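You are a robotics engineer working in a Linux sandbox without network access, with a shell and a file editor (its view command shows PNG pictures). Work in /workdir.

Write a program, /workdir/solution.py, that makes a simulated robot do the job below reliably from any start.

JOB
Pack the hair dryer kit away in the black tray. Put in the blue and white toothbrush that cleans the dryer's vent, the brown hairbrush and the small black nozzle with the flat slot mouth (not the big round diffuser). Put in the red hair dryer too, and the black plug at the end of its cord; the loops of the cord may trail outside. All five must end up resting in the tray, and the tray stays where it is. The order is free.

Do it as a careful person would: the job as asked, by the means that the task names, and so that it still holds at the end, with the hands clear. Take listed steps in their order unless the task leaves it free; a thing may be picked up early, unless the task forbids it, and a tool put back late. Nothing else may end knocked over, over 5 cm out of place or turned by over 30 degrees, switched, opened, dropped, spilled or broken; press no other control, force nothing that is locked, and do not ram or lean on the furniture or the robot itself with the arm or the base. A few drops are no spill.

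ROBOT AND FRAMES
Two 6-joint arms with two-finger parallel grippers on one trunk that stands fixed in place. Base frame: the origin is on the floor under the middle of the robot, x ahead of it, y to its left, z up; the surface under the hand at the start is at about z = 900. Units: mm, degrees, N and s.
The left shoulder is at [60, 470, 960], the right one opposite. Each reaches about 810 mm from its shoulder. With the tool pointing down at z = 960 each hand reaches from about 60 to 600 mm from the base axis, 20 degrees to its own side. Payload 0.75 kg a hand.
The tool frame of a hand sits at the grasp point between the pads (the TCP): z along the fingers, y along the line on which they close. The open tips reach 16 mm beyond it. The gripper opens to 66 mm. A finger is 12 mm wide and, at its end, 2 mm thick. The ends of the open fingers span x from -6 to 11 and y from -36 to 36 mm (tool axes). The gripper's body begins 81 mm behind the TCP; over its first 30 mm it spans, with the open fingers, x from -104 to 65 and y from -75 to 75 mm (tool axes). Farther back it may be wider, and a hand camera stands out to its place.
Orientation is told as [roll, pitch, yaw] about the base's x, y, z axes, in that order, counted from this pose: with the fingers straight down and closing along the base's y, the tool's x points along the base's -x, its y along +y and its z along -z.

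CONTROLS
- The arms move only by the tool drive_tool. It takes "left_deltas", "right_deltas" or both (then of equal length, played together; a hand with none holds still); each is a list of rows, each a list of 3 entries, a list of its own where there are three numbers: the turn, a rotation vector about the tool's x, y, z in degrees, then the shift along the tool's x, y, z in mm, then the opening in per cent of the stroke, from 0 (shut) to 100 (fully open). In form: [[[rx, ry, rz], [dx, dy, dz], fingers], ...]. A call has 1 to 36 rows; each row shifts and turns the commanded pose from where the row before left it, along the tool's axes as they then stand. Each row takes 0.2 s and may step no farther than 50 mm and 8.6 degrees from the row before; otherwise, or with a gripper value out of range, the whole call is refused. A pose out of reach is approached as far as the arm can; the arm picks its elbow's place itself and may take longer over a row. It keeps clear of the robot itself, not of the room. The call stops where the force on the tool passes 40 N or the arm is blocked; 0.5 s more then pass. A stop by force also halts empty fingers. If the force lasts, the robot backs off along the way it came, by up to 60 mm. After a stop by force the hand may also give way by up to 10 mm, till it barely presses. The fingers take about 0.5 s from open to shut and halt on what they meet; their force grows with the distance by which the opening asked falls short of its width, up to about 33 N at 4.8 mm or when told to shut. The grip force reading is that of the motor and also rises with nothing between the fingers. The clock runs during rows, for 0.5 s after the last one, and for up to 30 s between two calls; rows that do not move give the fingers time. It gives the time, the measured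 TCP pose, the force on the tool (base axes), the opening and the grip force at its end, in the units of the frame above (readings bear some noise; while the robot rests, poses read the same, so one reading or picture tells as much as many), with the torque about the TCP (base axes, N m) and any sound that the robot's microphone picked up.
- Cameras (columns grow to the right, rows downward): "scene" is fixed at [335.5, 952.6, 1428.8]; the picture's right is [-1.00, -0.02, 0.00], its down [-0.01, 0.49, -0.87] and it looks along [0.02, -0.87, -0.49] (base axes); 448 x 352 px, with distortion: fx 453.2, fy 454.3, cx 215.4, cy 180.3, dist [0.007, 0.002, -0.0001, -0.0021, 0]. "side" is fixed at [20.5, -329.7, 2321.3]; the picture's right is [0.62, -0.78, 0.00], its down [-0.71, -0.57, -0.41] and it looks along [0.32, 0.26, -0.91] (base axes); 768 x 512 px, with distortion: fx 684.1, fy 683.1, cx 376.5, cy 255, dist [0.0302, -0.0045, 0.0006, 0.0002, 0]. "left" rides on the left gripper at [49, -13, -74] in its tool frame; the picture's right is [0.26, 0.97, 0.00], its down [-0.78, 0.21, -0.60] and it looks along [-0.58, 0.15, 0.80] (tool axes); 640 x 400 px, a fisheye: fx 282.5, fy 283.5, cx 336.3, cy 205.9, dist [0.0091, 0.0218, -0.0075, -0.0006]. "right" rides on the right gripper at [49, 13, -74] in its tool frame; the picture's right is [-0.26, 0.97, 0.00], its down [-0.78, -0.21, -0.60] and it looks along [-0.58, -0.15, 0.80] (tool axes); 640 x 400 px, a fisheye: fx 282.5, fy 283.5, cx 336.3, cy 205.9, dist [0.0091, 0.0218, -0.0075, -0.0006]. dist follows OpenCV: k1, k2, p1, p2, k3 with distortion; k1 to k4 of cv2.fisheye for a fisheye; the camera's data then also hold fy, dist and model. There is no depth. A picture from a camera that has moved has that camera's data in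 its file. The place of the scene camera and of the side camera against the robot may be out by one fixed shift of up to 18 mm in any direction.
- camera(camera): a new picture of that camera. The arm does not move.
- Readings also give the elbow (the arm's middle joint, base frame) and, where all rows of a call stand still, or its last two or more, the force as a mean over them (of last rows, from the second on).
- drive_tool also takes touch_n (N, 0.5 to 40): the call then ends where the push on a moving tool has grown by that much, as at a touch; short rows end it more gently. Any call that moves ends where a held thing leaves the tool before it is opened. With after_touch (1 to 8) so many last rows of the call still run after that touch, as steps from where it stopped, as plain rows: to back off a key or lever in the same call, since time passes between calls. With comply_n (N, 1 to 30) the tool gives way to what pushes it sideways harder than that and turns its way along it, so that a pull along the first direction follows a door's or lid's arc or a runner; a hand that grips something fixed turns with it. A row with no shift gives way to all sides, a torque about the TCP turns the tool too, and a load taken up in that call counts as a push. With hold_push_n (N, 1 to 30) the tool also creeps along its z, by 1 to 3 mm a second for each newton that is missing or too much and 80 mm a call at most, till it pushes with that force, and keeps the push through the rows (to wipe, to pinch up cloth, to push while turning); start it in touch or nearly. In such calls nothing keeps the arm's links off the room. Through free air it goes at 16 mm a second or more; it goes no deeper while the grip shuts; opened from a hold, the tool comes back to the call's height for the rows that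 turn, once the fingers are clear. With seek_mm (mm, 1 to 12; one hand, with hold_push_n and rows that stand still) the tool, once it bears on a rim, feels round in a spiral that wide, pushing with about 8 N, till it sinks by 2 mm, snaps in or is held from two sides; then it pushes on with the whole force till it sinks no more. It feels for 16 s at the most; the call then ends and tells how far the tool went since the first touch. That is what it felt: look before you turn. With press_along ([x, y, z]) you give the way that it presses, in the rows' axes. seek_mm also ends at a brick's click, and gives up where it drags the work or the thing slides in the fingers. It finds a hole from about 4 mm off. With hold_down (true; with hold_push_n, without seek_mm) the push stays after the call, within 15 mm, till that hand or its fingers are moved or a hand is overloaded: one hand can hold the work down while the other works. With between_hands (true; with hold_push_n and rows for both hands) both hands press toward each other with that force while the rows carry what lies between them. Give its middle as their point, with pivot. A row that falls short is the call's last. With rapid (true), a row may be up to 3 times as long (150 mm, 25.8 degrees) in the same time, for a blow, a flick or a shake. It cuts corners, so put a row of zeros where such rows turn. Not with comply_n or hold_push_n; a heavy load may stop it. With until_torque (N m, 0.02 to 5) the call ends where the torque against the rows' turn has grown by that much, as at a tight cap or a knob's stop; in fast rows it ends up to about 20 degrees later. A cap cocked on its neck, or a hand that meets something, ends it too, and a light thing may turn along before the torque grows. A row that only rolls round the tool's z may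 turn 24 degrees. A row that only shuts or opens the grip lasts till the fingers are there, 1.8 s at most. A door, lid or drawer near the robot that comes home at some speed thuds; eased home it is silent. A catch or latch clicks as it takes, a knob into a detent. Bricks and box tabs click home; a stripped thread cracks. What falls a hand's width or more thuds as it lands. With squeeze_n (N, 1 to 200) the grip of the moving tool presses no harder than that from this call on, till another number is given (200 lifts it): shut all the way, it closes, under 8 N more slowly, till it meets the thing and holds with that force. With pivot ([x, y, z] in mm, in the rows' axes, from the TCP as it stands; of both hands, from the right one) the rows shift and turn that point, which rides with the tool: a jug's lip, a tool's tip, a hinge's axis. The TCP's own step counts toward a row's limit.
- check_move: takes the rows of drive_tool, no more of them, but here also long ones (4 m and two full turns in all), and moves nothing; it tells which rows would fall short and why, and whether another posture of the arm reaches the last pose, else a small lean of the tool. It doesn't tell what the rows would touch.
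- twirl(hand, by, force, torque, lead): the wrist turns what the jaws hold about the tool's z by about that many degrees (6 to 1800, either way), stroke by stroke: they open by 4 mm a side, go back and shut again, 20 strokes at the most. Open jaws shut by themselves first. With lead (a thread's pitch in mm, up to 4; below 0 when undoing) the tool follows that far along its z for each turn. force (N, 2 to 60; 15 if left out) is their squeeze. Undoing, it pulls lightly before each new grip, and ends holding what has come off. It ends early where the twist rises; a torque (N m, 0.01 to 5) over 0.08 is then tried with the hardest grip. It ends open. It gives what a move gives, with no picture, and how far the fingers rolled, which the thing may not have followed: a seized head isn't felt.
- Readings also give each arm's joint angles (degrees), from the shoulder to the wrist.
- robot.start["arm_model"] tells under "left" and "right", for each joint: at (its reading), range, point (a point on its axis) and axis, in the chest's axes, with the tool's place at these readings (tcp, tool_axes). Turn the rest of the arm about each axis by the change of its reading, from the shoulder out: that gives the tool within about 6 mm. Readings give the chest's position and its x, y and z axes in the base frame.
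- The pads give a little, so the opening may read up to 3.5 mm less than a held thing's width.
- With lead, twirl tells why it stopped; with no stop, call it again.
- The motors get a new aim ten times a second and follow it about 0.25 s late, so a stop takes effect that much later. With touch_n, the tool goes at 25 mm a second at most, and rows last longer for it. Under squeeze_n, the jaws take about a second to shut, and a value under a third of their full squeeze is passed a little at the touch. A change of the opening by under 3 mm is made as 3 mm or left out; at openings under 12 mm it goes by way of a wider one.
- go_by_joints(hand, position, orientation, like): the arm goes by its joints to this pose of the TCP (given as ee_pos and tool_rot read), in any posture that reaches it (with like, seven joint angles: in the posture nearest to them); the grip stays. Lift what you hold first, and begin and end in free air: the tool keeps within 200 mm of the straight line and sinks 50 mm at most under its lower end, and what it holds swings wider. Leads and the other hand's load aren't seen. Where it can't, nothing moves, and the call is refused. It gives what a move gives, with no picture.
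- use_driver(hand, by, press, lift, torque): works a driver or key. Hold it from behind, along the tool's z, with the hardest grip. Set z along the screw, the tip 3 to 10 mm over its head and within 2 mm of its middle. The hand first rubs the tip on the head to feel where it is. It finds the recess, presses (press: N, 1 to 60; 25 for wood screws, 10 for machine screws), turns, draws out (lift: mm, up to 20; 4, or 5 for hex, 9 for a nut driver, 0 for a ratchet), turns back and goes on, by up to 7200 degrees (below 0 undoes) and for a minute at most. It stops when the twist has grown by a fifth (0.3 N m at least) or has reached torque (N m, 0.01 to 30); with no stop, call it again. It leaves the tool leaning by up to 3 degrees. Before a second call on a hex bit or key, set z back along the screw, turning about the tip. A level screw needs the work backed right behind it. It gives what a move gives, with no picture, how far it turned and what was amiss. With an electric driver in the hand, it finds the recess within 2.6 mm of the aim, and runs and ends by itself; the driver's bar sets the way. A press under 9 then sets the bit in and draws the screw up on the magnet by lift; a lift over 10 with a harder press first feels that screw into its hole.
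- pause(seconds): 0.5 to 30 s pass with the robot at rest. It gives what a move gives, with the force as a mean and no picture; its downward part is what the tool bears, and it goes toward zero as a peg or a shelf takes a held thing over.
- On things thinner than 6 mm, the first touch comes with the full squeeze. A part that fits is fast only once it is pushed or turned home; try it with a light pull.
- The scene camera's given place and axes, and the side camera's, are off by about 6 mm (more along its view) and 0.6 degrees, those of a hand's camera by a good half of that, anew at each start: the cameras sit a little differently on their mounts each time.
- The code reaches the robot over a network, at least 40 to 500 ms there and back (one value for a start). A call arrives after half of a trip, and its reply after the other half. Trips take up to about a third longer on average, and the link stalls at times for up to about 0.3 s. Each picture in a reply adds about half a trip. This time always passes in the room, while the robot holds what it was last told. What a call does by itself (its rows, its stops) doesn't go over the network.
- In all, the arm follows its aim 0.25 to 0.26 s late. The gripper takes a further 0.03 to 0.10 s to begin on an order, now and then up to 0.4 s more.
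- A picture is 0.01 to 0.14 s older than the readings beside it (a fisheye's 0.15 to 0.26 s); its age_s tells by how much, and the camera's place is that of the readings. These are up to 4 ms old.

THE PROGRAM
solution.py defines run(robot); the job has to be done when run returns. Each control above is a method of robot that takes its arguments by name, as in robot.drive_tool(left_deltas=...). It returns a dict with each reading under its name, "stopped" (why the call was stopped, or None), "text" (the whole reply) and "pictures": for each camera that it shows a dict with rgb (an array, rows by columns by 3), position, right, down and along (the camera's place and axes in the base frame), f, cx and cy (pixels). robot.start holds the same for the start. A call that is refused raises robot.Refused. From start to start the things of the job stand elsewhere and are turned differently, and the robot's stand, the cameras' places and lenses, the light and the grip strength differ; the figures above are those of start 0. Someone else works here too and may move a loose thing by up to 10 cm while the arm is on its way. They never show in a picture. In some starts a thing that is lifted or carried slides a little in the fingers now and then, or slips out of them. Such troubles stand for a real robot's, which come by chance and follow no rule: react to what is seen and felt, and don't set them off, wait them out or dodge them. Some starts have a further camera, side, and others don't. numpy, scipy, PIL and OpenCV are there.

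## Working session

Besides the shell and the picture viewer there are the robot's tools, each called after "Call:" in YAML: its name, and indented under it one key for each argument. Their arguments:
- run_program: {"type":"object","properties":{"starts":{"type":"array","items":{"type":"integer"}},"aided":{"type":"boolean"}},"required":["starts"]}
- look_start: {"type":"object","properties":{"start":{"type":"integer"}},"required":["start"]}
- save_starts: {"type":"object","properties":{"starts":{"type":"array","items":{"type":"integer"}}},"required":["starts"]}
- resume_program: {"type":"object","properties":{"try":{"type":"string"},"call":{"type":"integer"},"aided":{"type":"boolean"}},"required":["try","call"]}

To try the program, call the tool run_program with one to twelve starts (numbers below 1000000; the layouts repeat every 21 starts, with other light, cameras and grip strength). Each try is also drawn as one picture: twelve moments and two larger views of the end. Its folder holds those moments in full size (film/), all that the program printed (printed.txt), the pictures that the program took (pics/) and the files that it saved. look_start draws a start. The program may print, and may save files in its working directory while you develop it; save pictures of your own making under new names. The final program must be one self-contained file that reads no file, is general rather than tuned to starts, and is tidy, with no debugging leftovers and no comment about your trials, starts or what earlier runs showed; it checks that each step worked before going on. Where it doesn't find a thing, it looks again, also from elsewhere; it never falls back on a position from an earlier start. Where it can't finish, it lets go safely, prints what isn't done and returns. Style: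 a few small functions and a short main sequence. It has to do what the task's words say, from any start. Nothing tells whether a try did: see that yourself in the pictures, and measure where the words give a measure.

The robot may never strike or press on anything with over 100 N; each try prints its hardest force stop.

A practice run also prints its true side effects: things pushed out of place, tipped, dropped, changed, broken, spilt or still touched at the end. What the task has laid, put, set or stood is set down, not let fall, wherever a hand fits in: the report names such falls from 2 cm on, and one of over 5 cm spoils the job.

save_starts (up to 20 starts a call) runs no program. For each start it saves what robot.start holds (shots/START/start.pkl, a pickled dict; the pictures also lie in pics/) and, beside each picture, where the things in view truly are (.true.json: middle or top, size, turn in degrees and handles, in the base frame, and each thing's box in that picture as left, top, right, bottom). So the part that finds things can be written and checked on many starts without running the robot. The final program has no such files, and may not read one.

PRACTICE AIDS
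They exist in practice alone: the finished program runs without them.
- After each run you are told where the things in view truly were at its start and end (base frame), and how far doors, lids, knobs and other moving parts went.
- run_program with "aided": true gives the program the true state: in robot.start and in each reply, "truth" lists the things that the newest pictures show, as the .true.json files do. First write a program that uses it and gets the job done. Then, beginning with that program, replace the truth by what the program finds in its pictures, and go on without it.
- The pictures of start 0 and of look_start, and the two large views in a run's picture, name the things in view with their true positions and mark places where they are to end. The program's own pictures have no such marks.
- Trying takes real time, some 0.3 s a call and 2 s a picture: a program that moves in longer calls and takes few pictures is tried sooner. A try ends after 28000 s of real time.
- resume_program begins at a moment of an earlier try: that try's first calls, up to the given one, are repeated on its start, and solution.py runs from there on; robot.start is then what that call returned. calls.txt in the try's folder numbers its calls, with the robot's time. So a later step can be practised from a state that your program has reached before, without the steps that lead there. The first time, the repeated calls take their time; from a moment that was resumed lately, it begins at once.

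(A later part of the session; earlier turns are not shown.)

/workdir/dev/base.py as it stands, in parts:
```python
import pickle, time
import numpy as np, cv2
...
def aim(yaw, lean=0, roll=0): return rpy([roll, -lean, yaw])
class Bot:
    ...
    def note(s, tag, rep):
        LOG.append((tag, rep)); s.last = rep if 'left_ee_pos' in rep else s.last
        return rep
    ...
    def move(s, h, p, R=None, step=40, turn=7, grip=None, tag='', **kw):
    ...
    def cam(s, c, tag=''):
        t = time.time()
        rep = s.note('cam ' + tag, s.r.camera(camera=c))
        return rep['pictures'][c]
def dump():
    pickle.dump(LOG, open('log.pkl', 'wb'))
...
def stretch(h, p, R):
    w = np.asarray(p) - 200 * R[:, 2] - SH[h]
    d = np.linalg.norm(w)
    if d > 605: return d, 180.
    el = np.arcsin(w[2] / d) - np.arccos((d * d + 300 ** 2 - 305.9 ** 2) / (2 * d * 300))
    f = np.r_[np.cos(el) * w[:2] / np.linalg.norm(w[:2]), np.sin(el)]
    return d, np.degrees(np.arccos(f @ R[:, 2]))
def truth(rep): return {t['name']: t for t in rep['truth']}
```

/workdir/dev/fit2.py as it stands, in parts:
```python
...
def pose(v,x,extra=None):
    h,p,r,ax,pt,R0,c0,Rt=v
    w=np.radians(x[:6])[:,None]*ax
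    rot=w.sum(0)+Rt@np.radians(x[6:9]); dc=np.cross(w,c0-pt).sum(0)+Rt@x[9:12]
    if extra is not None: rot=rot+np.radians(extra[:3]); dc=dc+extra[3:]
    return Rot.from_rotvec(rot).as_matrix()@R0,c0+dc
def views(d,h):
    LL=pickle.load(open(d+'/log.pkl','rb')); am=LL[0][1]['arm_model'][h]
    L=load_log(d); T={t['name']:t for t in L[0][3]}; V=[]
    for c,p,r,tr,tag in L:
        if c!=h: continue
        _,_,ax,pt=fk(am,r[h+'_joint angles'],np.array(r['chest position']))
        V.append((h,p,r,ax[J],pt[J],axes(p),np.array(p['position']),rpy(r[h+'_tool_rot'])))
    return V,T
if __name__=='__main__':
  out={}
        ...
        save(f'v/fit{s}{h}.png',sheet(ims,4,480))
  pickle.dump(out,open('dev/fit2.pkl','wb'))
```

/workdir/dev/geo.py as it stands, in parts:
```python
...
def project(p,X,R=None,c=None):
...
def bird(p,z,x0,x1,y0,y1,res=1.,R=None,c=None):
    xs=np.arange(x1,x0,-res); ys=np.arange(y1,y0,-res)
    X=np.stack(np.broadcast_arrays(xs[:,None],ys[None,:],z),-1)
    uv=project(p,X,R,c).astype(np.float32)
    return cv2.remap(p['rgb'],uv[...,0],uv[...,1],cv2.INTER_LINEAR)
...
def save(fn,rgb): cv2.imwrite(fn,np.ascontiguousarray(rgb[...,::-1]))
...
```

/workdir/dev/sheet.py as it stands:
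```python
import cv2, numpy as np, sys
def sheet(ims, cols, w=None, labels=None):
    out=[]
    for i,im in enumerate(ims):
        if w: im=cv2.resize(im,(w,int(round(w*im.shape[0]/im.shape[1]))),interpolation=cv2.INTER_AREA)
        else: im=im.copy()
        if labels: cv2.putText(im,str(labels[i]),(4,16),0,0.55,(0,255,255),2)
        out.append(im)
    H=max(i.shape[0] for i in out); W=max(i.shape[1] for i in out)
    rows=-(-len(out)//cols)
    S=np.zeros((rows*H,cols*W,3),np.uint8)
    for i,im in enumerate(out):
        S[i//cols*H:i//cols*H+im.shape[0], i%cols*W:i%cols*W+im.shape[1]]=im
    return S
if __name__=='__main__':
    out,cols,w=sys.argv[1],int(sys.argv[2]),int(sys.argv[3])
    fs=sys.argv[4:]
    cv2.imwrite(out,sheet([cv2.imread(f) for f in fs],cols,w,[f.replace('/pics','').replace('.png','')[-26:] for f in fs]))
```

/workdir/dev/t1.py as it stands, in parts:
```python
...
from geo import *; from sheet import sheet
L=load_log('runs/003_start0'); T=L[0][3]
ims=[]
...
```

View /workdir/v/a.png

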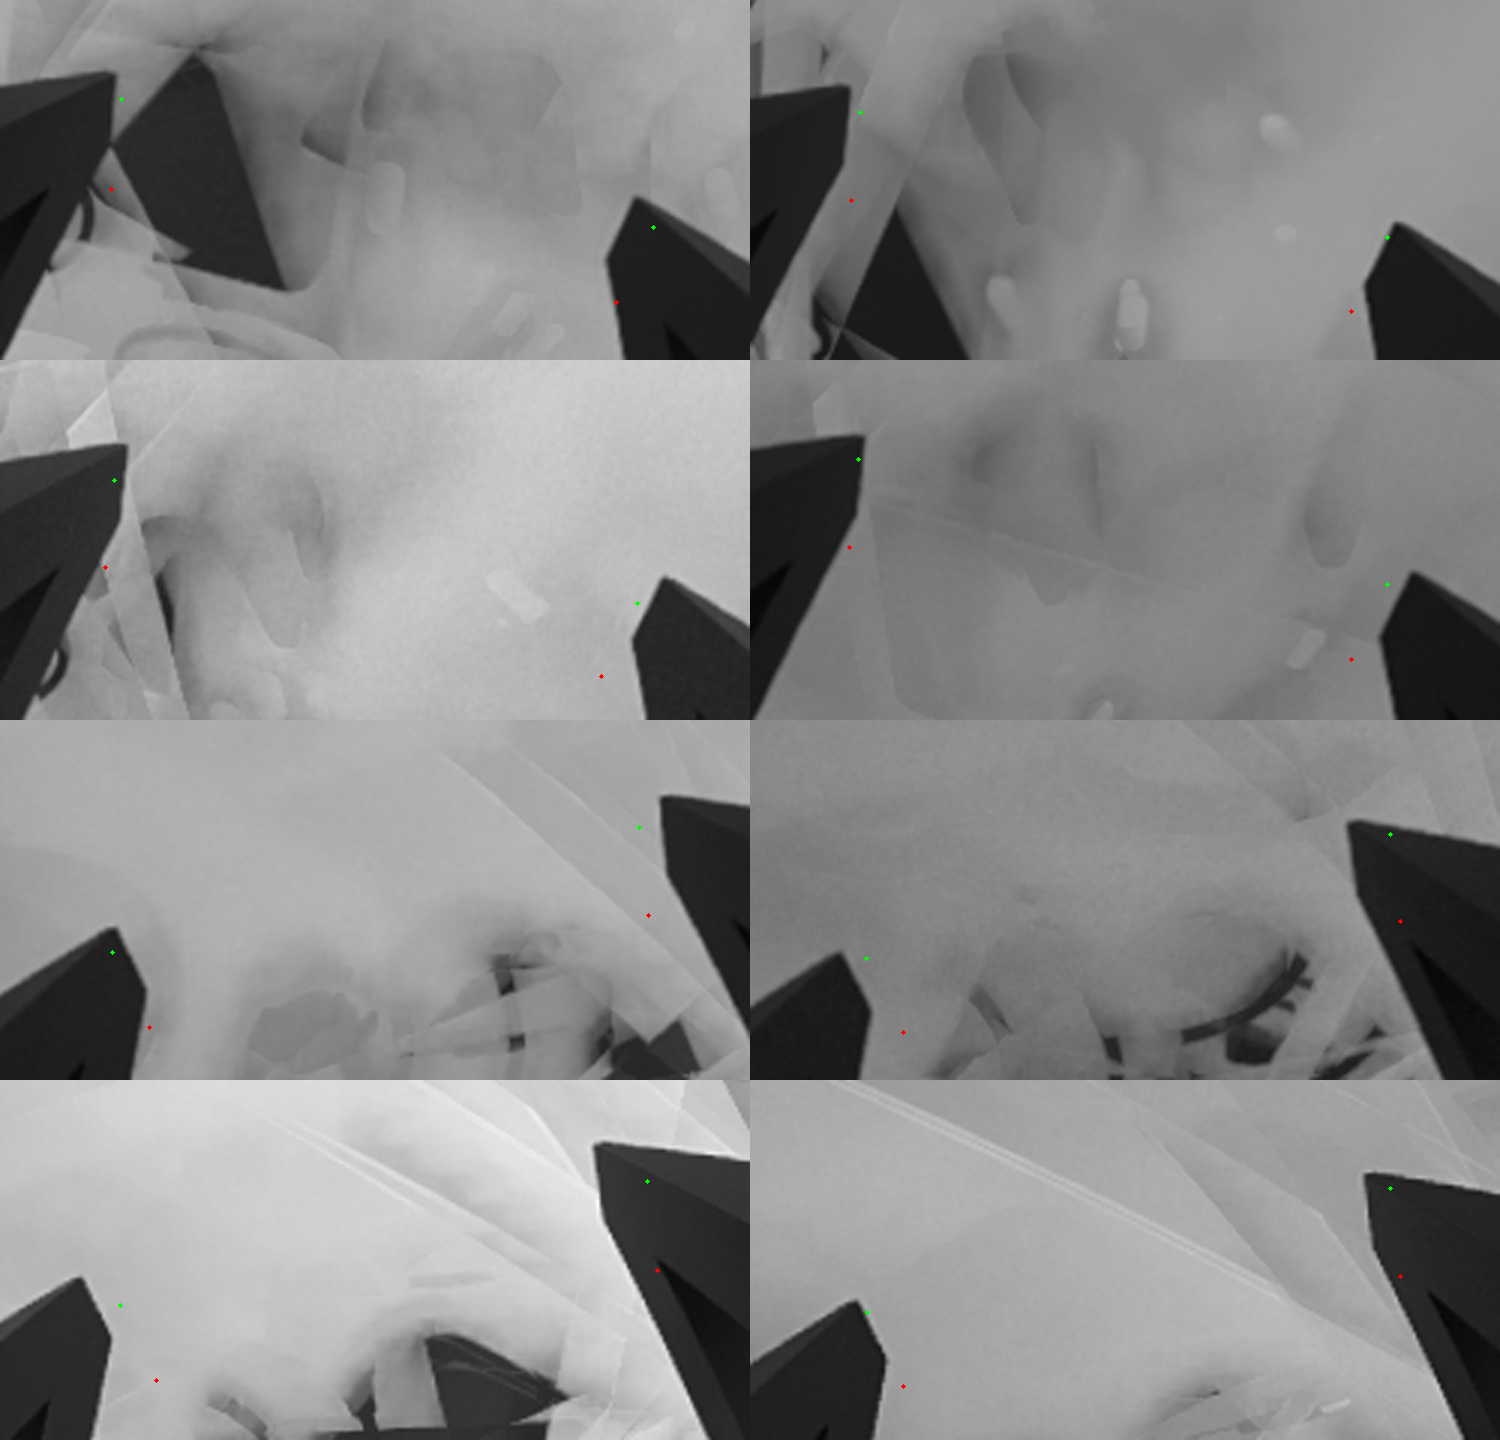

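```bash
cd /workdir; cat > dev/t4.py <<'E'
import sys; sys.path.insert(0,'dev')
from fit2 import *
out=pickle.load(open('dev/fit2.pkl','rb'))
def obj_view(v,x,o,yaw,z,ur,vr,res):
    R,c=pose(v,x); a=np.radians(yaw); U=np.array([np.cos(a),np.sin(a),0]); W=np.array([-np.sin(a),np.cos(a),0])
    us=np.arange(ur[0],ur[1],res); vs=np.arange(vr[1],vr[0],-res)
    X=np.array([o[0],o[1],z])+us[None,:,None]*U+vs[:,None,None]*W
    uv=project(v[1],X,R,c).astype(np.float32); im=cv2.remap(v[1]['rgb'],uv[...,0],uv[...,1],cv2.INTER_CUBIC)
    im=(255*(im/255.)**.7).astype(np.uint8); g=im.copy()
    for u in range(-200,200,20):
        k=int(round((u-ur[0])/res)); cv2.line(g,(k,0),(k,9999),(255,255,0) if u==0 else (0,120,255),1); cv2.putText(im,str(u),(k,12),0,.35,(255,255,0)); cv2.putText(g,str(u),(k,12),0,.35,(255,255,0))
        k=int(round((vr[1]-u)/res)); cv2.line(g,(0,k),(9999,k),(255,255,0) if u==0 else (0,120,255),1); cv2.putText(im,str(u),(0,k),0,.35,(255,255,0));cv2.putText(g,str(u),(0,k),0,.35,(255,255,0))
    print('cam in obj',np.round([(c[:2]-o[:2])@U[:2],(c[:2]-o[:2])@W[:2],c[2]]))
    return cv2.addWeighted(im,.6,g,.4,0)
if __name__=='__main__':
    V,T=views('runs/003_start0','right'); x=out[0,'right']
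    o=np.array([620,-301.])
    ims=[obj_view(V[i],x,o,119,z,(-120,130),(-70,150),.4) for i,z in ((3,930),(4,930),(5,930))]
    ims.append(obj_view(V[7],x,np.array([376,-40.]),180,909,(-75,50),(-55,55),.2))
    V,T=views('runs/003_start0','left'); x=out[0,'left']
    ims.append(obj_view(V[4],x,np.array([550,330.]),-18,905,(-125,125),(-60,60),.4))
    ims.append(obj_view(V[1],x,np.array([342,440.]),-12,912,(-125,125),(-60,60),.4))
    ims[4]=np.vstack([ims[4],ims[5]]); ims[5]=np.vstack([obj_view(V[i],x,np.array([342,440.]),-12,912,(-125,125),(-60,60),.4) for i in (2,5)])
    save('v/a.png',sheet(ims,3))
E
python3 dev/t4.py
```

```text
cam in obj [  41.  158. 1157.]
cam in obj [  26.  122. 1086.]
cam in obj [  66.   49. 1074.]
cam in obj [  69.    9. 1071.]
cam in obj [-117.  -25. 1062.]
cam in obj [ -33. -136. 1268.]
cam in obj [ -12. -118. 1092.]
cam in obj [ -69.  -22. 1071.]
```

View /workdir/v/a.png

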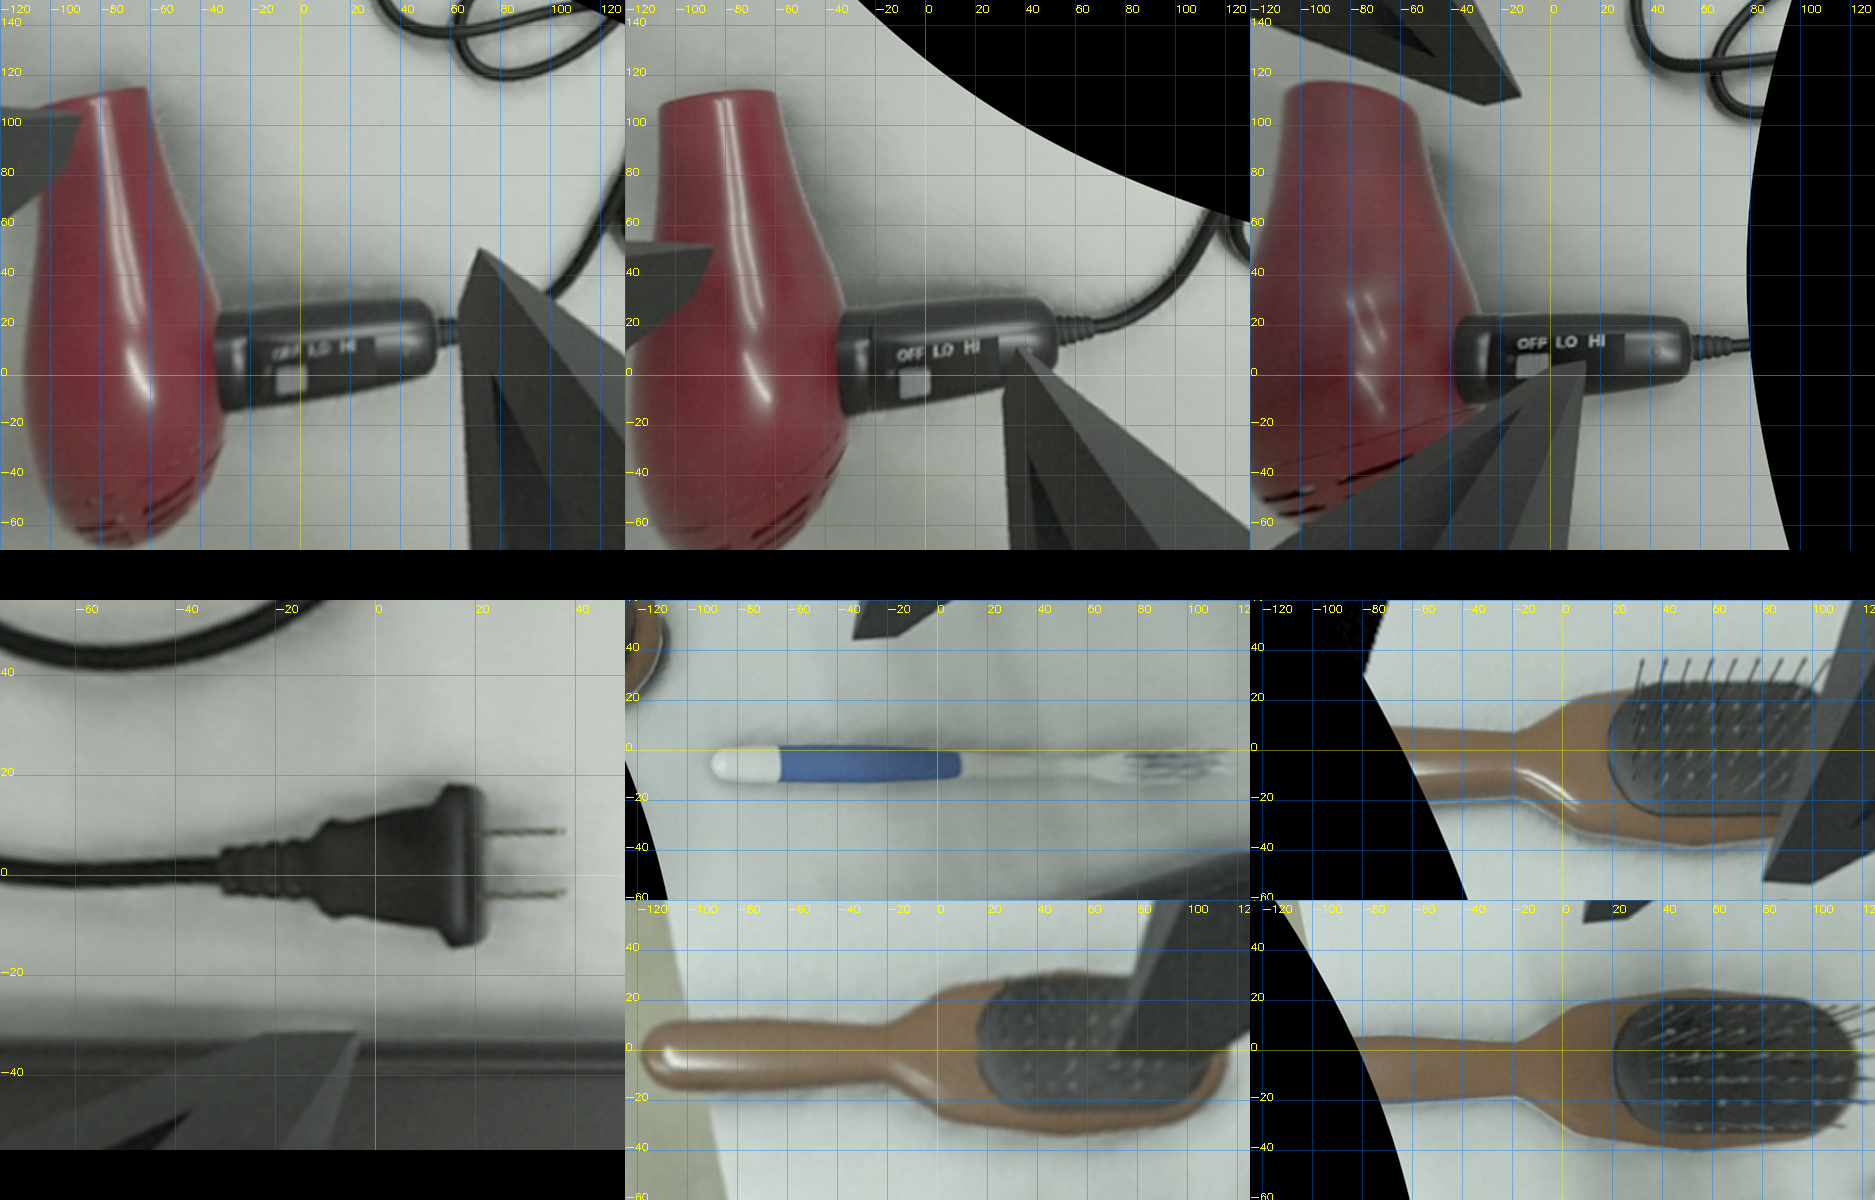

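```bash
cd /workdir; sed -i "s/^import pickle, time/import pickle, time, builtins\n_F = open('trace.txt', 'w')\ndef print(*a): builtins.print(*a, file=_F, flush=True)/" dev/base.py
cat >> dev/base.py <<'E'
def show(rep, *names):
    T = truth(rep)
    for n in names:
        if n in T: print('     ', n, T[n]['centre'], T[n].get('yaw'), T[n].get('tilt'), T[n].get('now', ''))
def exact(b, h, p, R, tol=2.5, **kw):
    for i in range(4):
        r = b.move(h, p, R, **kw)
        if np.linalg.norm(b.pose(h)[0] - p) < tol: break
    return r
E
cat > dev/e3.py <<'E'
def run(robot):
    b = Bot(robot)
    try:
        T = truth(robot.start)
        b.move('left', [330, 470, 1100], aim(0)); b.move('right', [330, -470, 1100], aim(0))
        for p, tn in (([450, 560], 3), ([450, 560], 6), ([540, 460], 6), ([330, 600], 6)):
            b.move('left', p + [1000], aim(0), grip=30)
            exact(b, 'left', p + [945], aim(0))
            r = b.move('left', p + [900], aim(0), step=4, touch_n=tn, tag='touch%d' % tn)
            if tn == 3: print(r['text'])
            r = b.note('p', robot.pause(seconds=1)); print(r['left_ee_pos'], r['left_wrist_force'])
            for i in range(3):
                b.move('left', b.pose('left')[0] - [0, 0, 3], None, tag='press')
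            for i in range(5):
                b.move('left', b.pose('left')[0] + [0, 0, 4], None, tag='ease')
            b.move('left', p + [1000], aim(0))
        b.move('left', [330, 560, 1100], aim(0))
        off = np.array(T['hair dryer']['centre']) - [600, -336, 921]
        G = np.array([622, -317, 925]) + off; R = aim(-57.5, 10, 12); print(stretch('right', G, R))
        b.move('right', G + [-40, 0, 110], R, grip=100)
        exact(b, 'right', G - 60 * R[:, 2], R); b.cam('right')
        exact(b, 'right', G - 30 * R[:, 2], R, step=10)
        exact(b, 'right', G, R, step=6); show(b.note('c', robot.camera(camera='right')), 'hair dryer', 'hair dryer switch'); b.cam('scene')
        r = b.note('g', robot.drive_tool(right_deltas=[[[0, 0, 0], [0, 0, 0], 0]])); b.grip['right'] = 0; print(r['text'])
        show(b.note('c', robot.camera(camera='right')), 'hair dryer', 'hair dryer switch')
        b.move('right', G + [-10, 0, 50], R, step=8); show(b.note('c', robot.camera(camera='right')), 'hair dryer', 'hair dryer switch'); b.cam('scene')
        exact(b, 'right', G + [-10, 0, 50], R, step=8); b.note('p', robot.pause(seconds=5));  show(b.note('c', robot.camera(camera='right')), 'hair dryer', 'hair dryer switch')
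        P = np.array([385, 85, 932]) + off; Q = aim(-57.5 + 100, 10, 12); print(stretch('right', P, Q))
        b.move('right', P + [0, 0, 50], Q, step=15, turn=4); show(b.note('c', robot.camera(camera='right')), 'hair dryer', 'hair dryer switch', 'hair dryer plug', 'accessory tray'); b.cam('scene'); b.cam('side')
        exact(b, 'right', P + [0, 0, 30], Q, step=8)
        b.move('right', P + [0, 0, -10], Q, step=4, touch_n=6); show(b.note('c', robot.camera(camera='right')), 'hair dryer', 'hair dryer switch', 'hair dryer plug', 'accessory tray'); b.cam('scene')
        r = b.note('g', robot.drive_tool(right_deltas=[[[0, 0, 0], [0, 0, 0], 90]])); b.grip['right'] = 90
        b.move('right', b.pose('right')[0] - 80 * Q[:, 2], Q, step=10); show(b.note('c', robot.camera(camera='right')), 'hair dryer', 'hair dryer switch', 'hair dryer plug', 'accessory tray'); b.cam('scene'); b.cam('side')
    finally:
        dump()
E
cat dev/base.py dev/e3.py > solution.py
```

```text
(no output)
```

Call:
run_program:
  starts: [0]
  aided: true

```text
start 0: the program ran to its end; ended at 131 s after 97 calls; force stops 0; side effects: none; picture: runs/005_start0/film.png
truly, at the start (base frame, mm): toothbrush middle [550.0, 330.0, 908.0], turned -18.0 degrees; accessory tray middle [470.0, 130.0, 910.0], turned -90.0 degrees; hairbrush middle [342.0, 440.0, 920.0], turned -12.0 degrees; concentrator nozzle middle [373.0, 330.0, 928.0], turned -122.0 degrees; hair dryer plug middle [376.0, -40.0, 909.0], turned 92.0 degrees; hair dryer middle [600.0, -336.0, 921.0], turned 130.0 degrees; hair dryer cord middle [441.0, -216.0, 905.0]; hair dryer switch middle [620.0, -301.0, 942.0], slid to 0.0 (shut 0.0, open 22.0)
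truly, at the end (base frame, mm): toothbrush middle [550.0, 330.0, 908.0], turned -18.0 degrees; accessory tray middle [470.0, 130.0, 910.0], turned -90.0 degrees; hairbrush middle [342.0, 440.0, 920.0], turned -12.0 degrees; concentrator nozzle middle [373.0, 330.0, 928.0], turned -122.0 degrees; hair dryer plug middle [260.0, -13.0, 908.0], turned 94.0 degrees; hair dryer middle [434.0, 3.0, 938.0], turned -133.0 degrees; hair dryer switch middle [397.0, 25.0, 953.0], slid to 0.0 (shut 0.0, open 22.0); fan wheel middle [437.0, 70.0, 939.0], turned to 1.5 degrees (shut 0.0, open 360.0); hair dryer cord middle [301.0, -194.0, 908.0]; outlet switch middle [646.0, 695.0, 1017.0], turned to -12.0 degrees (shut -12.0, open 12.0)
truly, parts that move: hair dryer switch slides from 0 (shut) to 22 (open) mm: 0 at the start, 0 to 0 on the way, 0 at the end; outlet switch turns from -12 (shut) to 12 (open) degrees: -12 at the start, -12 to -12 on the way, -12 at the end; fan wheel turns from 0 (shut) to 360 (open) degrees: 1.5 at the start, 1.5 to 1.5 on the way, 1.5 at the end
```

```bash
cd /workdir; sed -E 's/ pics \[\] t [0-9.]+ real [0-9.]+//; s/rot err/re/' runs/005_start0/trace.txt | cut -c1-190 | grep -v -E "^(chest|right_|left_(tool|torque|grip|grasp|joint|elbow))" ; python3 dev/sheet.py v/a.png 4 480 $(ls runs/005_start0/pics/*.png | tail -n +5)
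```

```text
left  want [ 330.  470. 1100.] err [ 2.5 -2.3 -2.6] re [-0.5  0.8 -0.1] F [11.6, -1.0, 7.8] w 65.9 0.0 stop None
right  want [ 330. -470. 1100.] err [-1.5 -5.8  4.8] re [-0.7  1.9  0. ] F [12.5, -1.1, 9.3] w 65.9 0.0 stop None
left  want [ 450.  560. 1000.] err [-3.5 -1.8  4.5] re [-0.4 -0.4 -0.2] F [-12.7, -3.6, -3.8] w 20.0 0.1 stop None
left  want [450. 560. 945.] err [4.7 2.5 4.4] re [ 0.2 -0.7  0.1] F [2.1, 0.4, 5.1] w 20.0 0.0 stop None
left  want [450. 560. 945.] err [-0.4  1.3 -3. ] re [-0.   0.1  0.1] F [4.8, 1.6, 4.2] w 20.0 0.1 stop None
left  want [450. 560. 945.] err [-0.9  0.3 -3.9] re [-0.1  0.3  0.1] F [-0.3, 0.6, -0.5] w 20.0 0.1 stop None
left  want [450. 560. 945.] err [-2.6 -0.1 -3. ] re [-0.2  0.8  0.1] F [-8.8, -1.4, -5.2] w 20.0 0.0 stop None
left touch3 want [450. 560. 900.] err [-0.3  0.4 40.5] re [0.1 0.1 0.1] F [2.2, 1.2, -1.2] w 20.0 0.0 stop stopped in row 4 (left hand): the force on the tool changed by as much as was asked
time_s: 13.3
left_ee_pos: [449.7, 560.4, 940.5]
left_wrist_force: [2.2, 1.2, -1.2]
left joints allow a turn about the tool's z of: [160.0, -180.0]
stopped in row 4 (left hand): the force on the tool changed by as much as was asked; the commanded pose now lies on the row's line, as far along as the tool got
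[449.3, 560.0, 940.6] [-0.2, -0.4, -2.2]
left press want [449.3 560.  937.6] err [ 0.  -0.1  3.1] re None F [-0.4, 0.4, 1.3] w 20.0 0.1 stop None
left press want [449.3 559.9 937.7] err [1.6 0.5 2.9] re None F [4.6, 1.1, 5.0] w 20.0 0.0 stop None
left press want [450.9 560.4 937.6] err [-0.4 -0.5  0.7] re None F [4.1, 2.3, 5.4] w 20.0 0.0 stop None
left ease want [450.5 559.9 942.3] err [-0.5 -0.2 -4.4] re None F [-1.1, 0.0, -1.1] w 20.0 0.0 stop None
left ease want [450.  559.7 941.9] err [-2.9 -0.4 -3.7] re None F [-8.1, -1.7, -6.3] w 20.0 0.1 stop None
left ease want [447.1 559.3 942.2] err [ 0.2 -0.2 -2. ] re None F [-6.8, -0.3, -6.1] w 20.0 0.1 stop None
left ease want [447.3 559.1 944.2] err [ 0.3  0.1 -1.7] re None F [-4.5, -1.0, -7.2] w 20.0 0.1 stop None
left ease want [447.6 559.2 946.5] err [-0.1  0.1 -1.3] re None F [-3.6, -0.4, -7.6] w 20.0 0.1 stop None
left  want [ 450.  560. 1000.] err [ 1.1  0.3 -3.6] re [-0.1  0.3 -0.2] F [0.3, -0.9, -7.8] w 20.0 0.0 stop None
left  want [ 450.  560. 1000.] err [-0.6 -0.6  0.9] re [ 0.   0.2 -0.2] F [0.0, 0.2, -8.3] w 20.0 0.0 stop None
left  want [450. 560. 945.] err [ 2.6  0.1 18.1] re [ 0.5 -2.2  0.2] F [1.7, -0.3, 5.6] w 20.0 0.0 stop None
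left  want [450. 560. 945.] err [-0.3 -0.2 -0.6] re [ 0.  -0.4  0.2] F [2.8, -0.5, 6.5] w 20.0 0.0 stop None
left touch6 want [450. 560. 900.] err [-1.3 -0.3 38.8] re [-0.3  0.2  0.2] F [-5.3, -1.4, -4.6] w 20.0 0.1 stop stopped in row 3 (left hand): the force on the tool changed by as much as was 
[447.1, 559.5, 940.0] [-8.9, -2.7, -4.3]
left press want [447.1 559.5 937. ] err [0.8 0.2 3.3] re None F [-3.9, -2.4, 1.7] w 20.0 0.0 stop None
left press want [447.9 559.7 937.3] err [1.9 0.3 3. ] re None F [0.9, -1.3, 4.7] w 20.0 0.1 stop None
left press want [449.8 560.  937.3] err [0.1 0.1 0.8] re None F [2.1, 0.3, 6.7] w 20.0 0.1 stop None
left ease want [449.9 560.1 942.1] err [-0.7  0.  -4.6] re None F [-5.1, -1.4, -0.7] w 20.0 0.0 stop None
left ease want [449.2 560.1 941.5] err [-1.7 -0.5 -3.2] re None F [-9.4, -2.6, -4.7] w 20.0 0.0 stop None
left ease want [447.5 559.6 942.3] err [-0.1  0.  -2. ] re None F [-6.4, -3.2, -5.3] w 20.0 0.1 stop None
left ease want [447.4 559.6 944.3] err [ 0.   0.  -2.1] re None F [-5.8, -2.0, -6.1] w 20.0 0.1 stop None
left ease want [447.4 559.6 946.2] err [-1.1 -0.2 -2. ] re None F [-4.2, -1.3, -7.3] w 20.0 0.0 stop None
left  want [ 450.  560. 1000.] err [ 0.4  1.8 -3. ] re [0.1 0.3 0.4] F [-1.2, 1.0, -8.3] w 20.0 0.2 stop None
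left  want [ 540.  460. 1000.] err [-0.7  1.2 13.5] re [ 0.6 -1.6 -0.2] F [-17.2, 0.5, -7.4] w 20.0 0.0 stop None
left  want [540. 460. 945.] err [ 2.5 -1.4  5.5] re [ 0.3 -0.2 -0.2] F [3.6, 0.1, 4.2] w 20.0 0.2 stop None
left  want [540. 460. 945.] err [ 0.3 -2.7 -3. ] re [-0.1  0.  -0.1] F [4.9, -0.5, 5.1] w 20.0 0.0 stop None
left  want [540. 460. 945.] err [-0.1 -0.3 -3.5] re [-0.1  0.2  0.2] F [-4.2, -1.5, -1.2] w 20.0 0.1 stop None
left  want [540. 460. 945.] err [-2.3  0.4 -3.7] re [-0.1  0.8  0.3] F [-10.2, -0.4, -4.2] w 20.0 0.0 stop None
left touch6 want [540. 460. 900.] err [-1.4  0.6 39.5] re [-0.1  0.4  0.3] F [-9.0, 0.5, -5.1] w 20.0 0.0 stop stopped in row 4 (left hand): the force on the tool changed by as much as was a
[538.6, 460.7, 939.6] [1.0, -0.6, -1.0]
left press want [538.6 460.7 936.6] err [0.2 0.  3.1] re None F [1.1, -0.2, 1.9] w 20.0 0.0 stop None
left press want [538.8 460.7 936.7] err [0.5 0.  1.8] re None F [7.5, -0.8, 4.8] w 20.0 0.0 stop None
left press want [539.3 460.7 935.5] err [0.7 0.2 2.4] re None F [6.9, 0.0, 4.3] w 20.0 0.1 stop None
left ease want [540.  460.9 941.9] err [-0.4  0.  -4.3] re None F [-1.5, -0.8, -1.4] w 20.0 0.1 stop None
left ease want [539.6 460.9 941.6] err [-2.   0.1 -3.8] re None F [-9.7, 0.4, -5.5] w 20.0 0.1 stop None
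left ease want [537.6 461.  941.8] err [-0.6  0.1 -2.6] re None F [-9.7, -0.2, -5.5] w 20.0 0.1 stop None
left ease want [537.  461.1 943.2] err [ 0.1 -0.3 -1. ] re None F [-7.8, 0.8, -6.3] w 20.0 0.0 stop None
left ease want [537.1 460.8 946.2] err [ 0.3  0.1 -1.4] re None F [-6.7, 0.4, -6.8] w 20.0 0.2 stop None
left  want [ 540.  460. 1000.] err [ 0.5  1.1 -6.2] re [0.  0.8 0. ] F [-0.9, -0.8, -7.6] w 20.0 0.0 stop None
left  want [ 330.  600. 1000.] err [ 2.2 -0.6  6.6] re [-0.4 -1.4 -0.3] F [11.4, 5.0, 4.6] w 20.0 0.0 stop None
left  want [330. 600. 945.] err [-1.3  0.8  8. ] re [ 0.2 -1.3  0.3] F [0.3, 2.2, 5.9] w 20.0 0.1 stop None
left  want [330. 600. 945.] err [-0.1  0.2 -0.9] re [ 0.1 -0.  -0.2] F [1.1, 1.4, 5.6] w 20.0 0.1 stop None
left touch6 want [330. 600. 900.] err [ 1.2  0.1 15.5] re [ 0.1 -0.2 -0.3] F [0.3, 0.4, 0.3] w 19.7 0.1 stop stopped in row 10 (left hand): the force on the tool changed by as much as was as
[329.4, 599.2, 915.7] [-6.4, -1.7, -0.9]
left press want [329.4 599.2 912.7] err [0.5 0.2 3.1] re None F [-0.2, -0.1, 5.2] w 20.0 0.0 stop None
left press want [329.9 599.4 912.8] err [0.3 0.4 2.7] re None F [2.8, 0.5, 15.5] w 20.0 1.1 stop None
left press want [330.2 599.8 912.5] err [0.1 0.2 2.8] re None F [-1.0, -0.9, 23.6] w 20.2 1.4 stop None
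left ease want [330.3 600.  919.3] err [-0.1  0.  -3.9] re None F [-3.5, -1.7, 12.3] w 20.2 1.9 stop None
left ease want [330.2 600.  919.4] err [-0.3 -0.4 -3.8] re None F [-1.5, -1.0, -0.4] w 20.0 0.1 stop None
left ease want [329.9 599.6 919.6] err [-2.7 -1.5 -3.5] re None F [-5.9, -3.0, -5.6] w 20.0 0.0 stop None
left ease want [327.2 598.1 920.1] err [ 0.8  0.6 -1.5] re None F [-4.5, -1.8, -6.1] w 20.0 0.0 stop None
left ease want [328.  598.7 922.6] err [-0.5 -0.2 -2.1] re None F [-0.9, -0.5, -7.5] w 20.0 0.0 stop None
left  want [ 330.  600. 1000.] err [-0.4  0.5 -1.9] re [-0.   0.3  0.2] F [0.9, 1.2, -7.7] w 20.0 0.1 stop None
left  want [ 330.  560. 1100.] err [-1.5  1.1 -0.4] re [ 0.3 -0.1  0. ] F [2.1, 0.4, -8.0] w 20.0 0.0 stop None
(np.float64(555.8666324484358), np.float64(68.6519988840398))
right  want [ 582. -317. 1035.] err [-2.6 -1.  -1. ] re [-0.3  0.4  0.4] F [-21.7, -7.8, -10.3] w 65.9 0.0 stop None
right  want [ 606.  -315.1  982.8] err [-0.2  0.7 -0.5] re [-0.3  0.4  0. ] F [-22.7, -7.5, -4.9] w 65.9 0.0 stop None
right  want [ 614.  -316.1  953.9] err [3.8 0.8 6.5] re [ 0.3 -1.1 -0.1] F [5.5, 1.9, 7.2] w 65.9 0.1 stop None
right  want [ 614.  -316.1  953.9] err [ 2.  -0.1 -0.5] re [ 0.2 -0.3 -0.1] F [4.9, 2.0, 5.6] w 65.9 0.1 stop None
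right  want [ 622. -317.  925.] err [-3.4  0.2 -0.7] re [-0.2  0.8 -0. ] F [-2.8, -0.2, 6.2] w 65.9 0.1 stop None
right  want [ 622. -317.  925.] err [-3.1  0.1 -0.7] re [-0.2  0.7 -0. ] F [-18.4, -5.2, 5.4] w 65.9 0.1 stop None
right  want [ 622. -317.  925.] err [-0.3  0.7 -0.3] re [0. 0. 0.] F [-19.1, -3.9, 10.8] w 65.9 0.0 stop None
      hair dryer [600.0, -336.0, 921.0] 130.0 98 
      hair dryer switch [620.0, -301.0, 942.0] None None 0.0
time_s: 98.1
left_ee_pos: [328.6, 560.0, 1104.1]
left_wrist_force: [3.8, 1.1, -1.3]
left_mean force: [3.76, 2.23, -1.59]
right joints allow a turn about the tool's z of: [100.0, -250.0]
      hair dryer [597.0, -342.0, 921.0] 133.0 98 
      hair dryer switch [616.0, -306.0, 941.0] None None 0.0
right  want [ 612. -317.  975.] err [ -0.3  -3.9 -33.1] re [-1.   3.1 -0.3] F [-1.5, -1.4, -12.0] w 31.9 33.2 stop None
      hair dryer [583.0, -346.0, 943.0] 133.0 95 
      hair dryer switch [603.0, -310.0, 961.0] None None 0.0
right  want [ 612. -317.  975.] err [-0.6  1.3 -0.7] re [-0.   0.4  0.2] F [-2.5, -1.9, -12.8] w 31.9 33.0 stop None
      hair dryer [584.0, -341.0, 977.0] 134.0 98 
      hair dryer switch [603.0, -305.0, 998.0] None None 0.0
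(np.float64(621.3861271726214), 180.0)
right  want [385.  85. 982.] err [ 25.5 -51.7  10.8] re [ -0.1  -2.8 -11.7] F [-12.4, -18.3, -8.3] w 31.6 34.0 stop None
      hair dryer [435.0, -6.0, 990.0] -137.0 97 
      hair dryer switch [399.0, 14.0, 1010.0] None None 0.0
      hair dryer plug [260.0, -13.0, 908.0] 93.0 92 
      accessory tray [470.0, 130.0, 910.0] -90.0 0 
right  want [385.  85. 962.] err [ 21.6 -47.6  28.9] re [  0.2  -2.5 -10.5] F [-9.9, -14.3, -5.0] w 31.6 33.0 stop None
right  want [385.  85. 962.] err [ 19.6 -45.4  28. ] re [ 0.1 -2.7 -9.7] F [-4.3, -7.4, -0.7] w 31.6 33.2 stop None
right  want [385.  85. 962.] err [ 19.1 -43.9  14.9] re [-0.9 -2.  -9.5] F [1.3, 1.1, -4.3] w 31.6 32.6 stop None
right  want [385.  85. 962.] err [ 18.  -41.8  25. ] re [ 0.5 -2.7 -8.8] F [-5.7, -9.4, -3.7] w 31.6 33.4 stop None
right  want [385.  85. 922.] err [ 14.4 -41.9  39.4] re [-2.2 -1.  -8. ] F [1.0, 1.9, -7.9] w 31.6 32.9 stop stopped in row 3 (right hand): the force on the tool changed by as much as was as
      hair dryer [431.0, 12.0, 985.0] -133.0 98 
      hair dryer switch [394.0, 29.0, 1006.0] None None 0.0
      hair dryer plug [260.0, -14.0, 908.0] 93.0 92 
      accessory tray [470.0, 130.0, 910.0] -90.0 0 
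right  want [ 401.    23.  1044.4] err [ -2.6  18.  -70.2] re [-1.3 -0.9 -7. ] F [-0.6, 0.8, -6.0] w 59.7 0.1 stop None
      hair dryer [434.0, 3.0, 938.0] -133.0 88 
      hair dryer switch [397.0, 25.0, 953.0] None None 0.0
      hair dryer plug [260.0, -13.0, 908.0] 94.0 93 
      accessory tray [470.0, 130.0, 910.0] -90.0 0 
```

View /workdir/v/a.png

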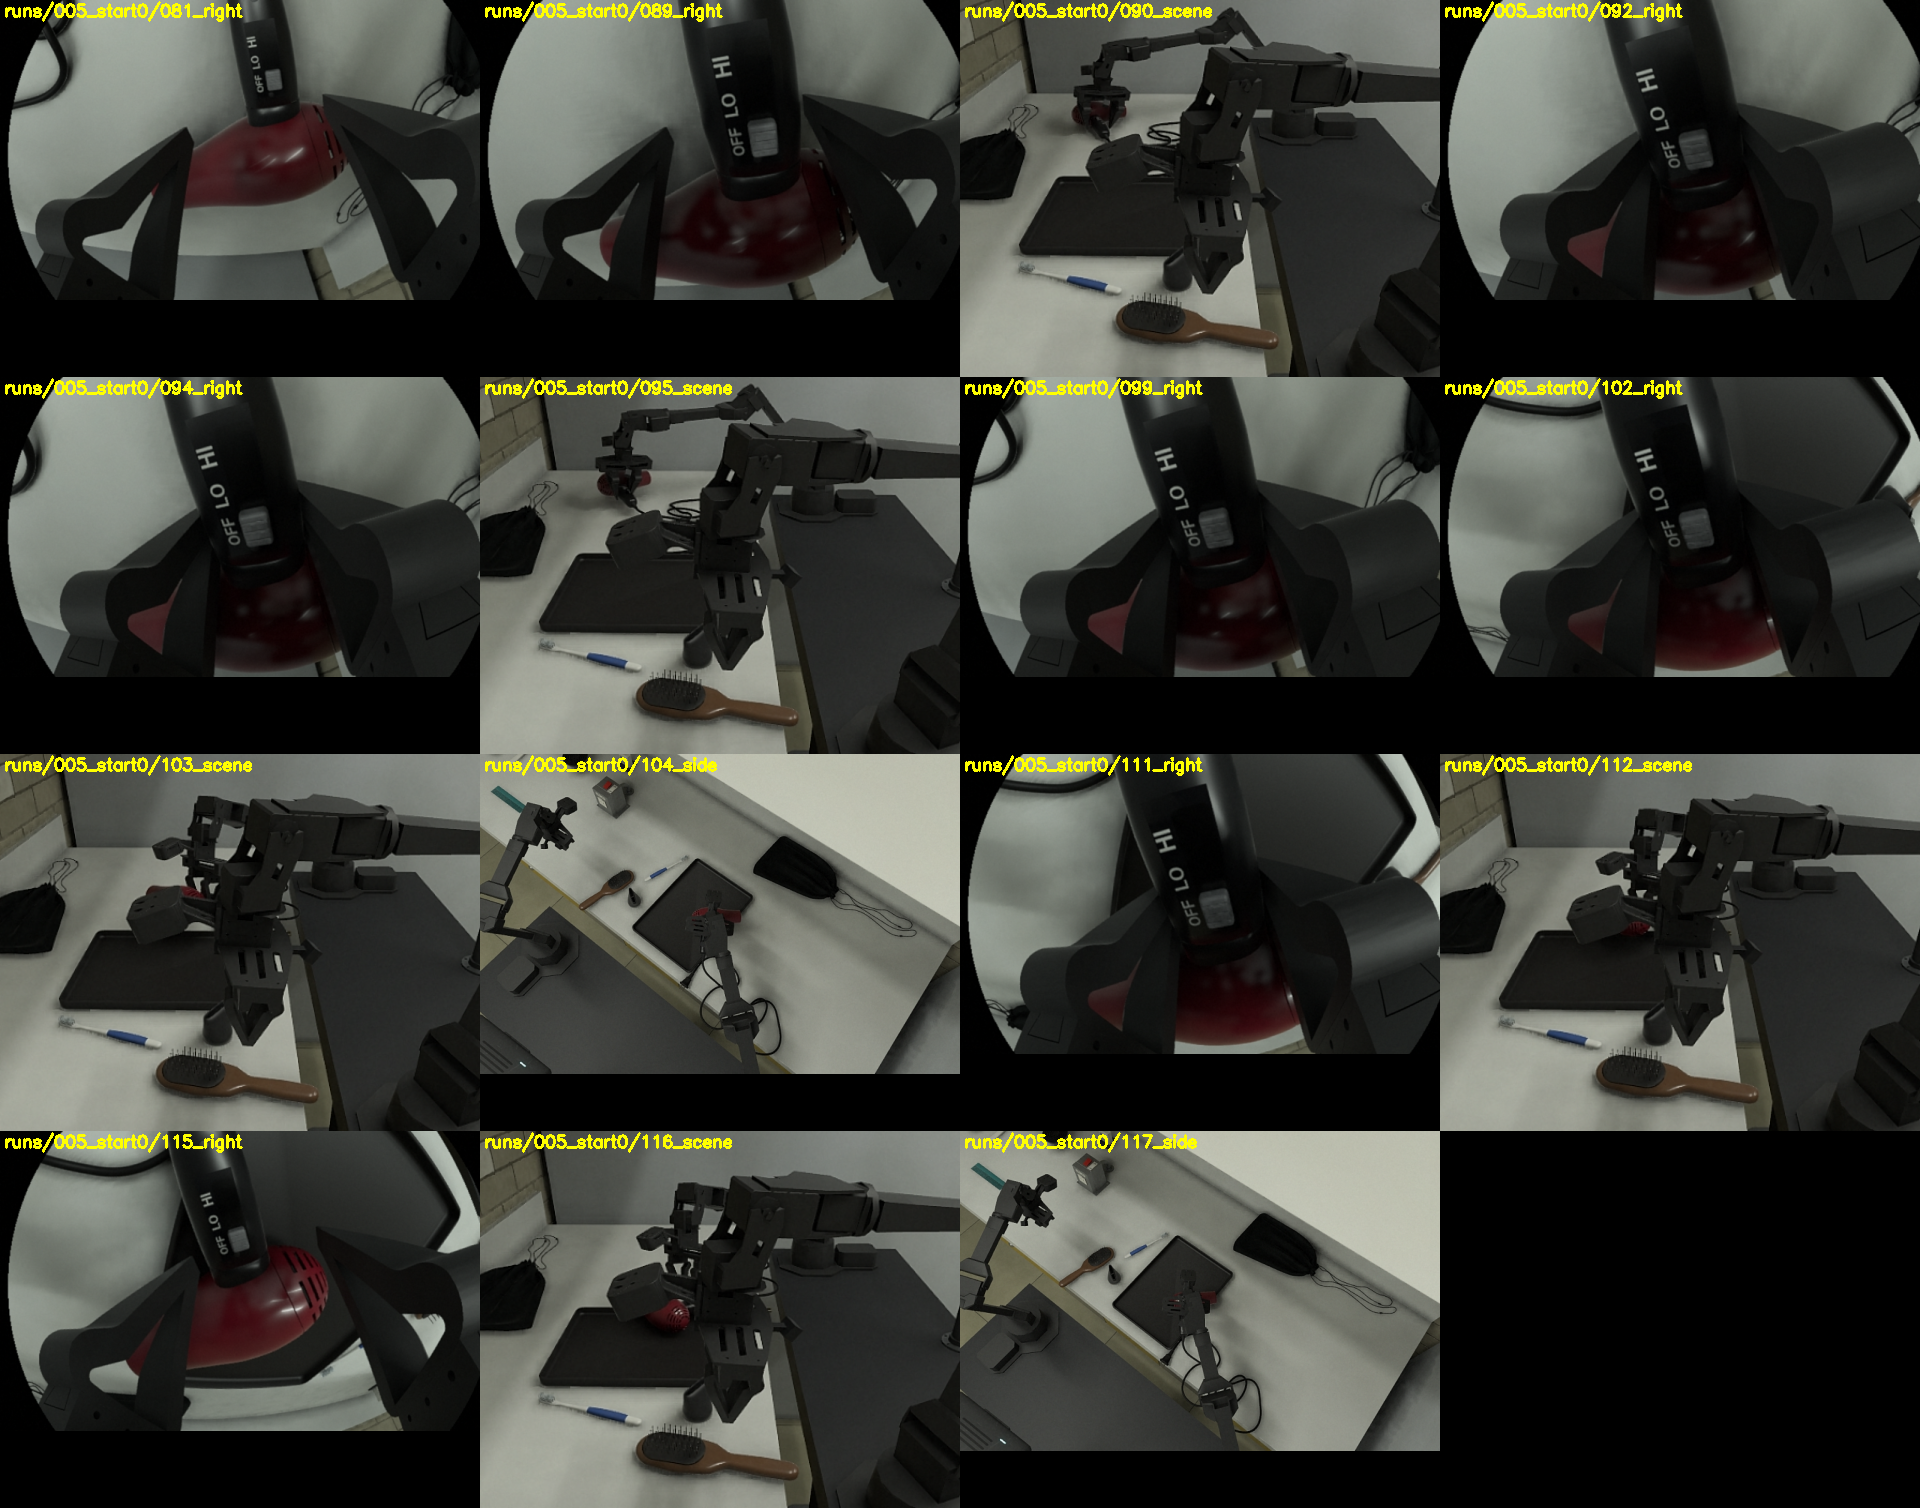

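```bash
cd /workdir; cat > dev/sidebird.py <<'E'
import sys; sys.path.insert(0,'dev')
from geo import *; from sheet import sheet
def sb(f,res=1.6):
    p=json.load(open(f.replace('.png','.json'))); p['rgb']=cv2.imread(f)[...,::-1].copy()
    im=bird(p,905.,150,850,-620,480,res); return (255*(im/255.)**.6).astype(np.uint8)
if __name__=='__main__':
    fs=sys.argv[3:]
    save(sys.argv[1],sheet([sb(f) for f in fs],int(sys.argv[2]),None,[f[5:].replace('/pics','')[:-9] for f in fs]))
E
python3 dev/sidebird.py v/a.png 2 runs/005_start0/pics/*side.png
```

```text
(no output)
```

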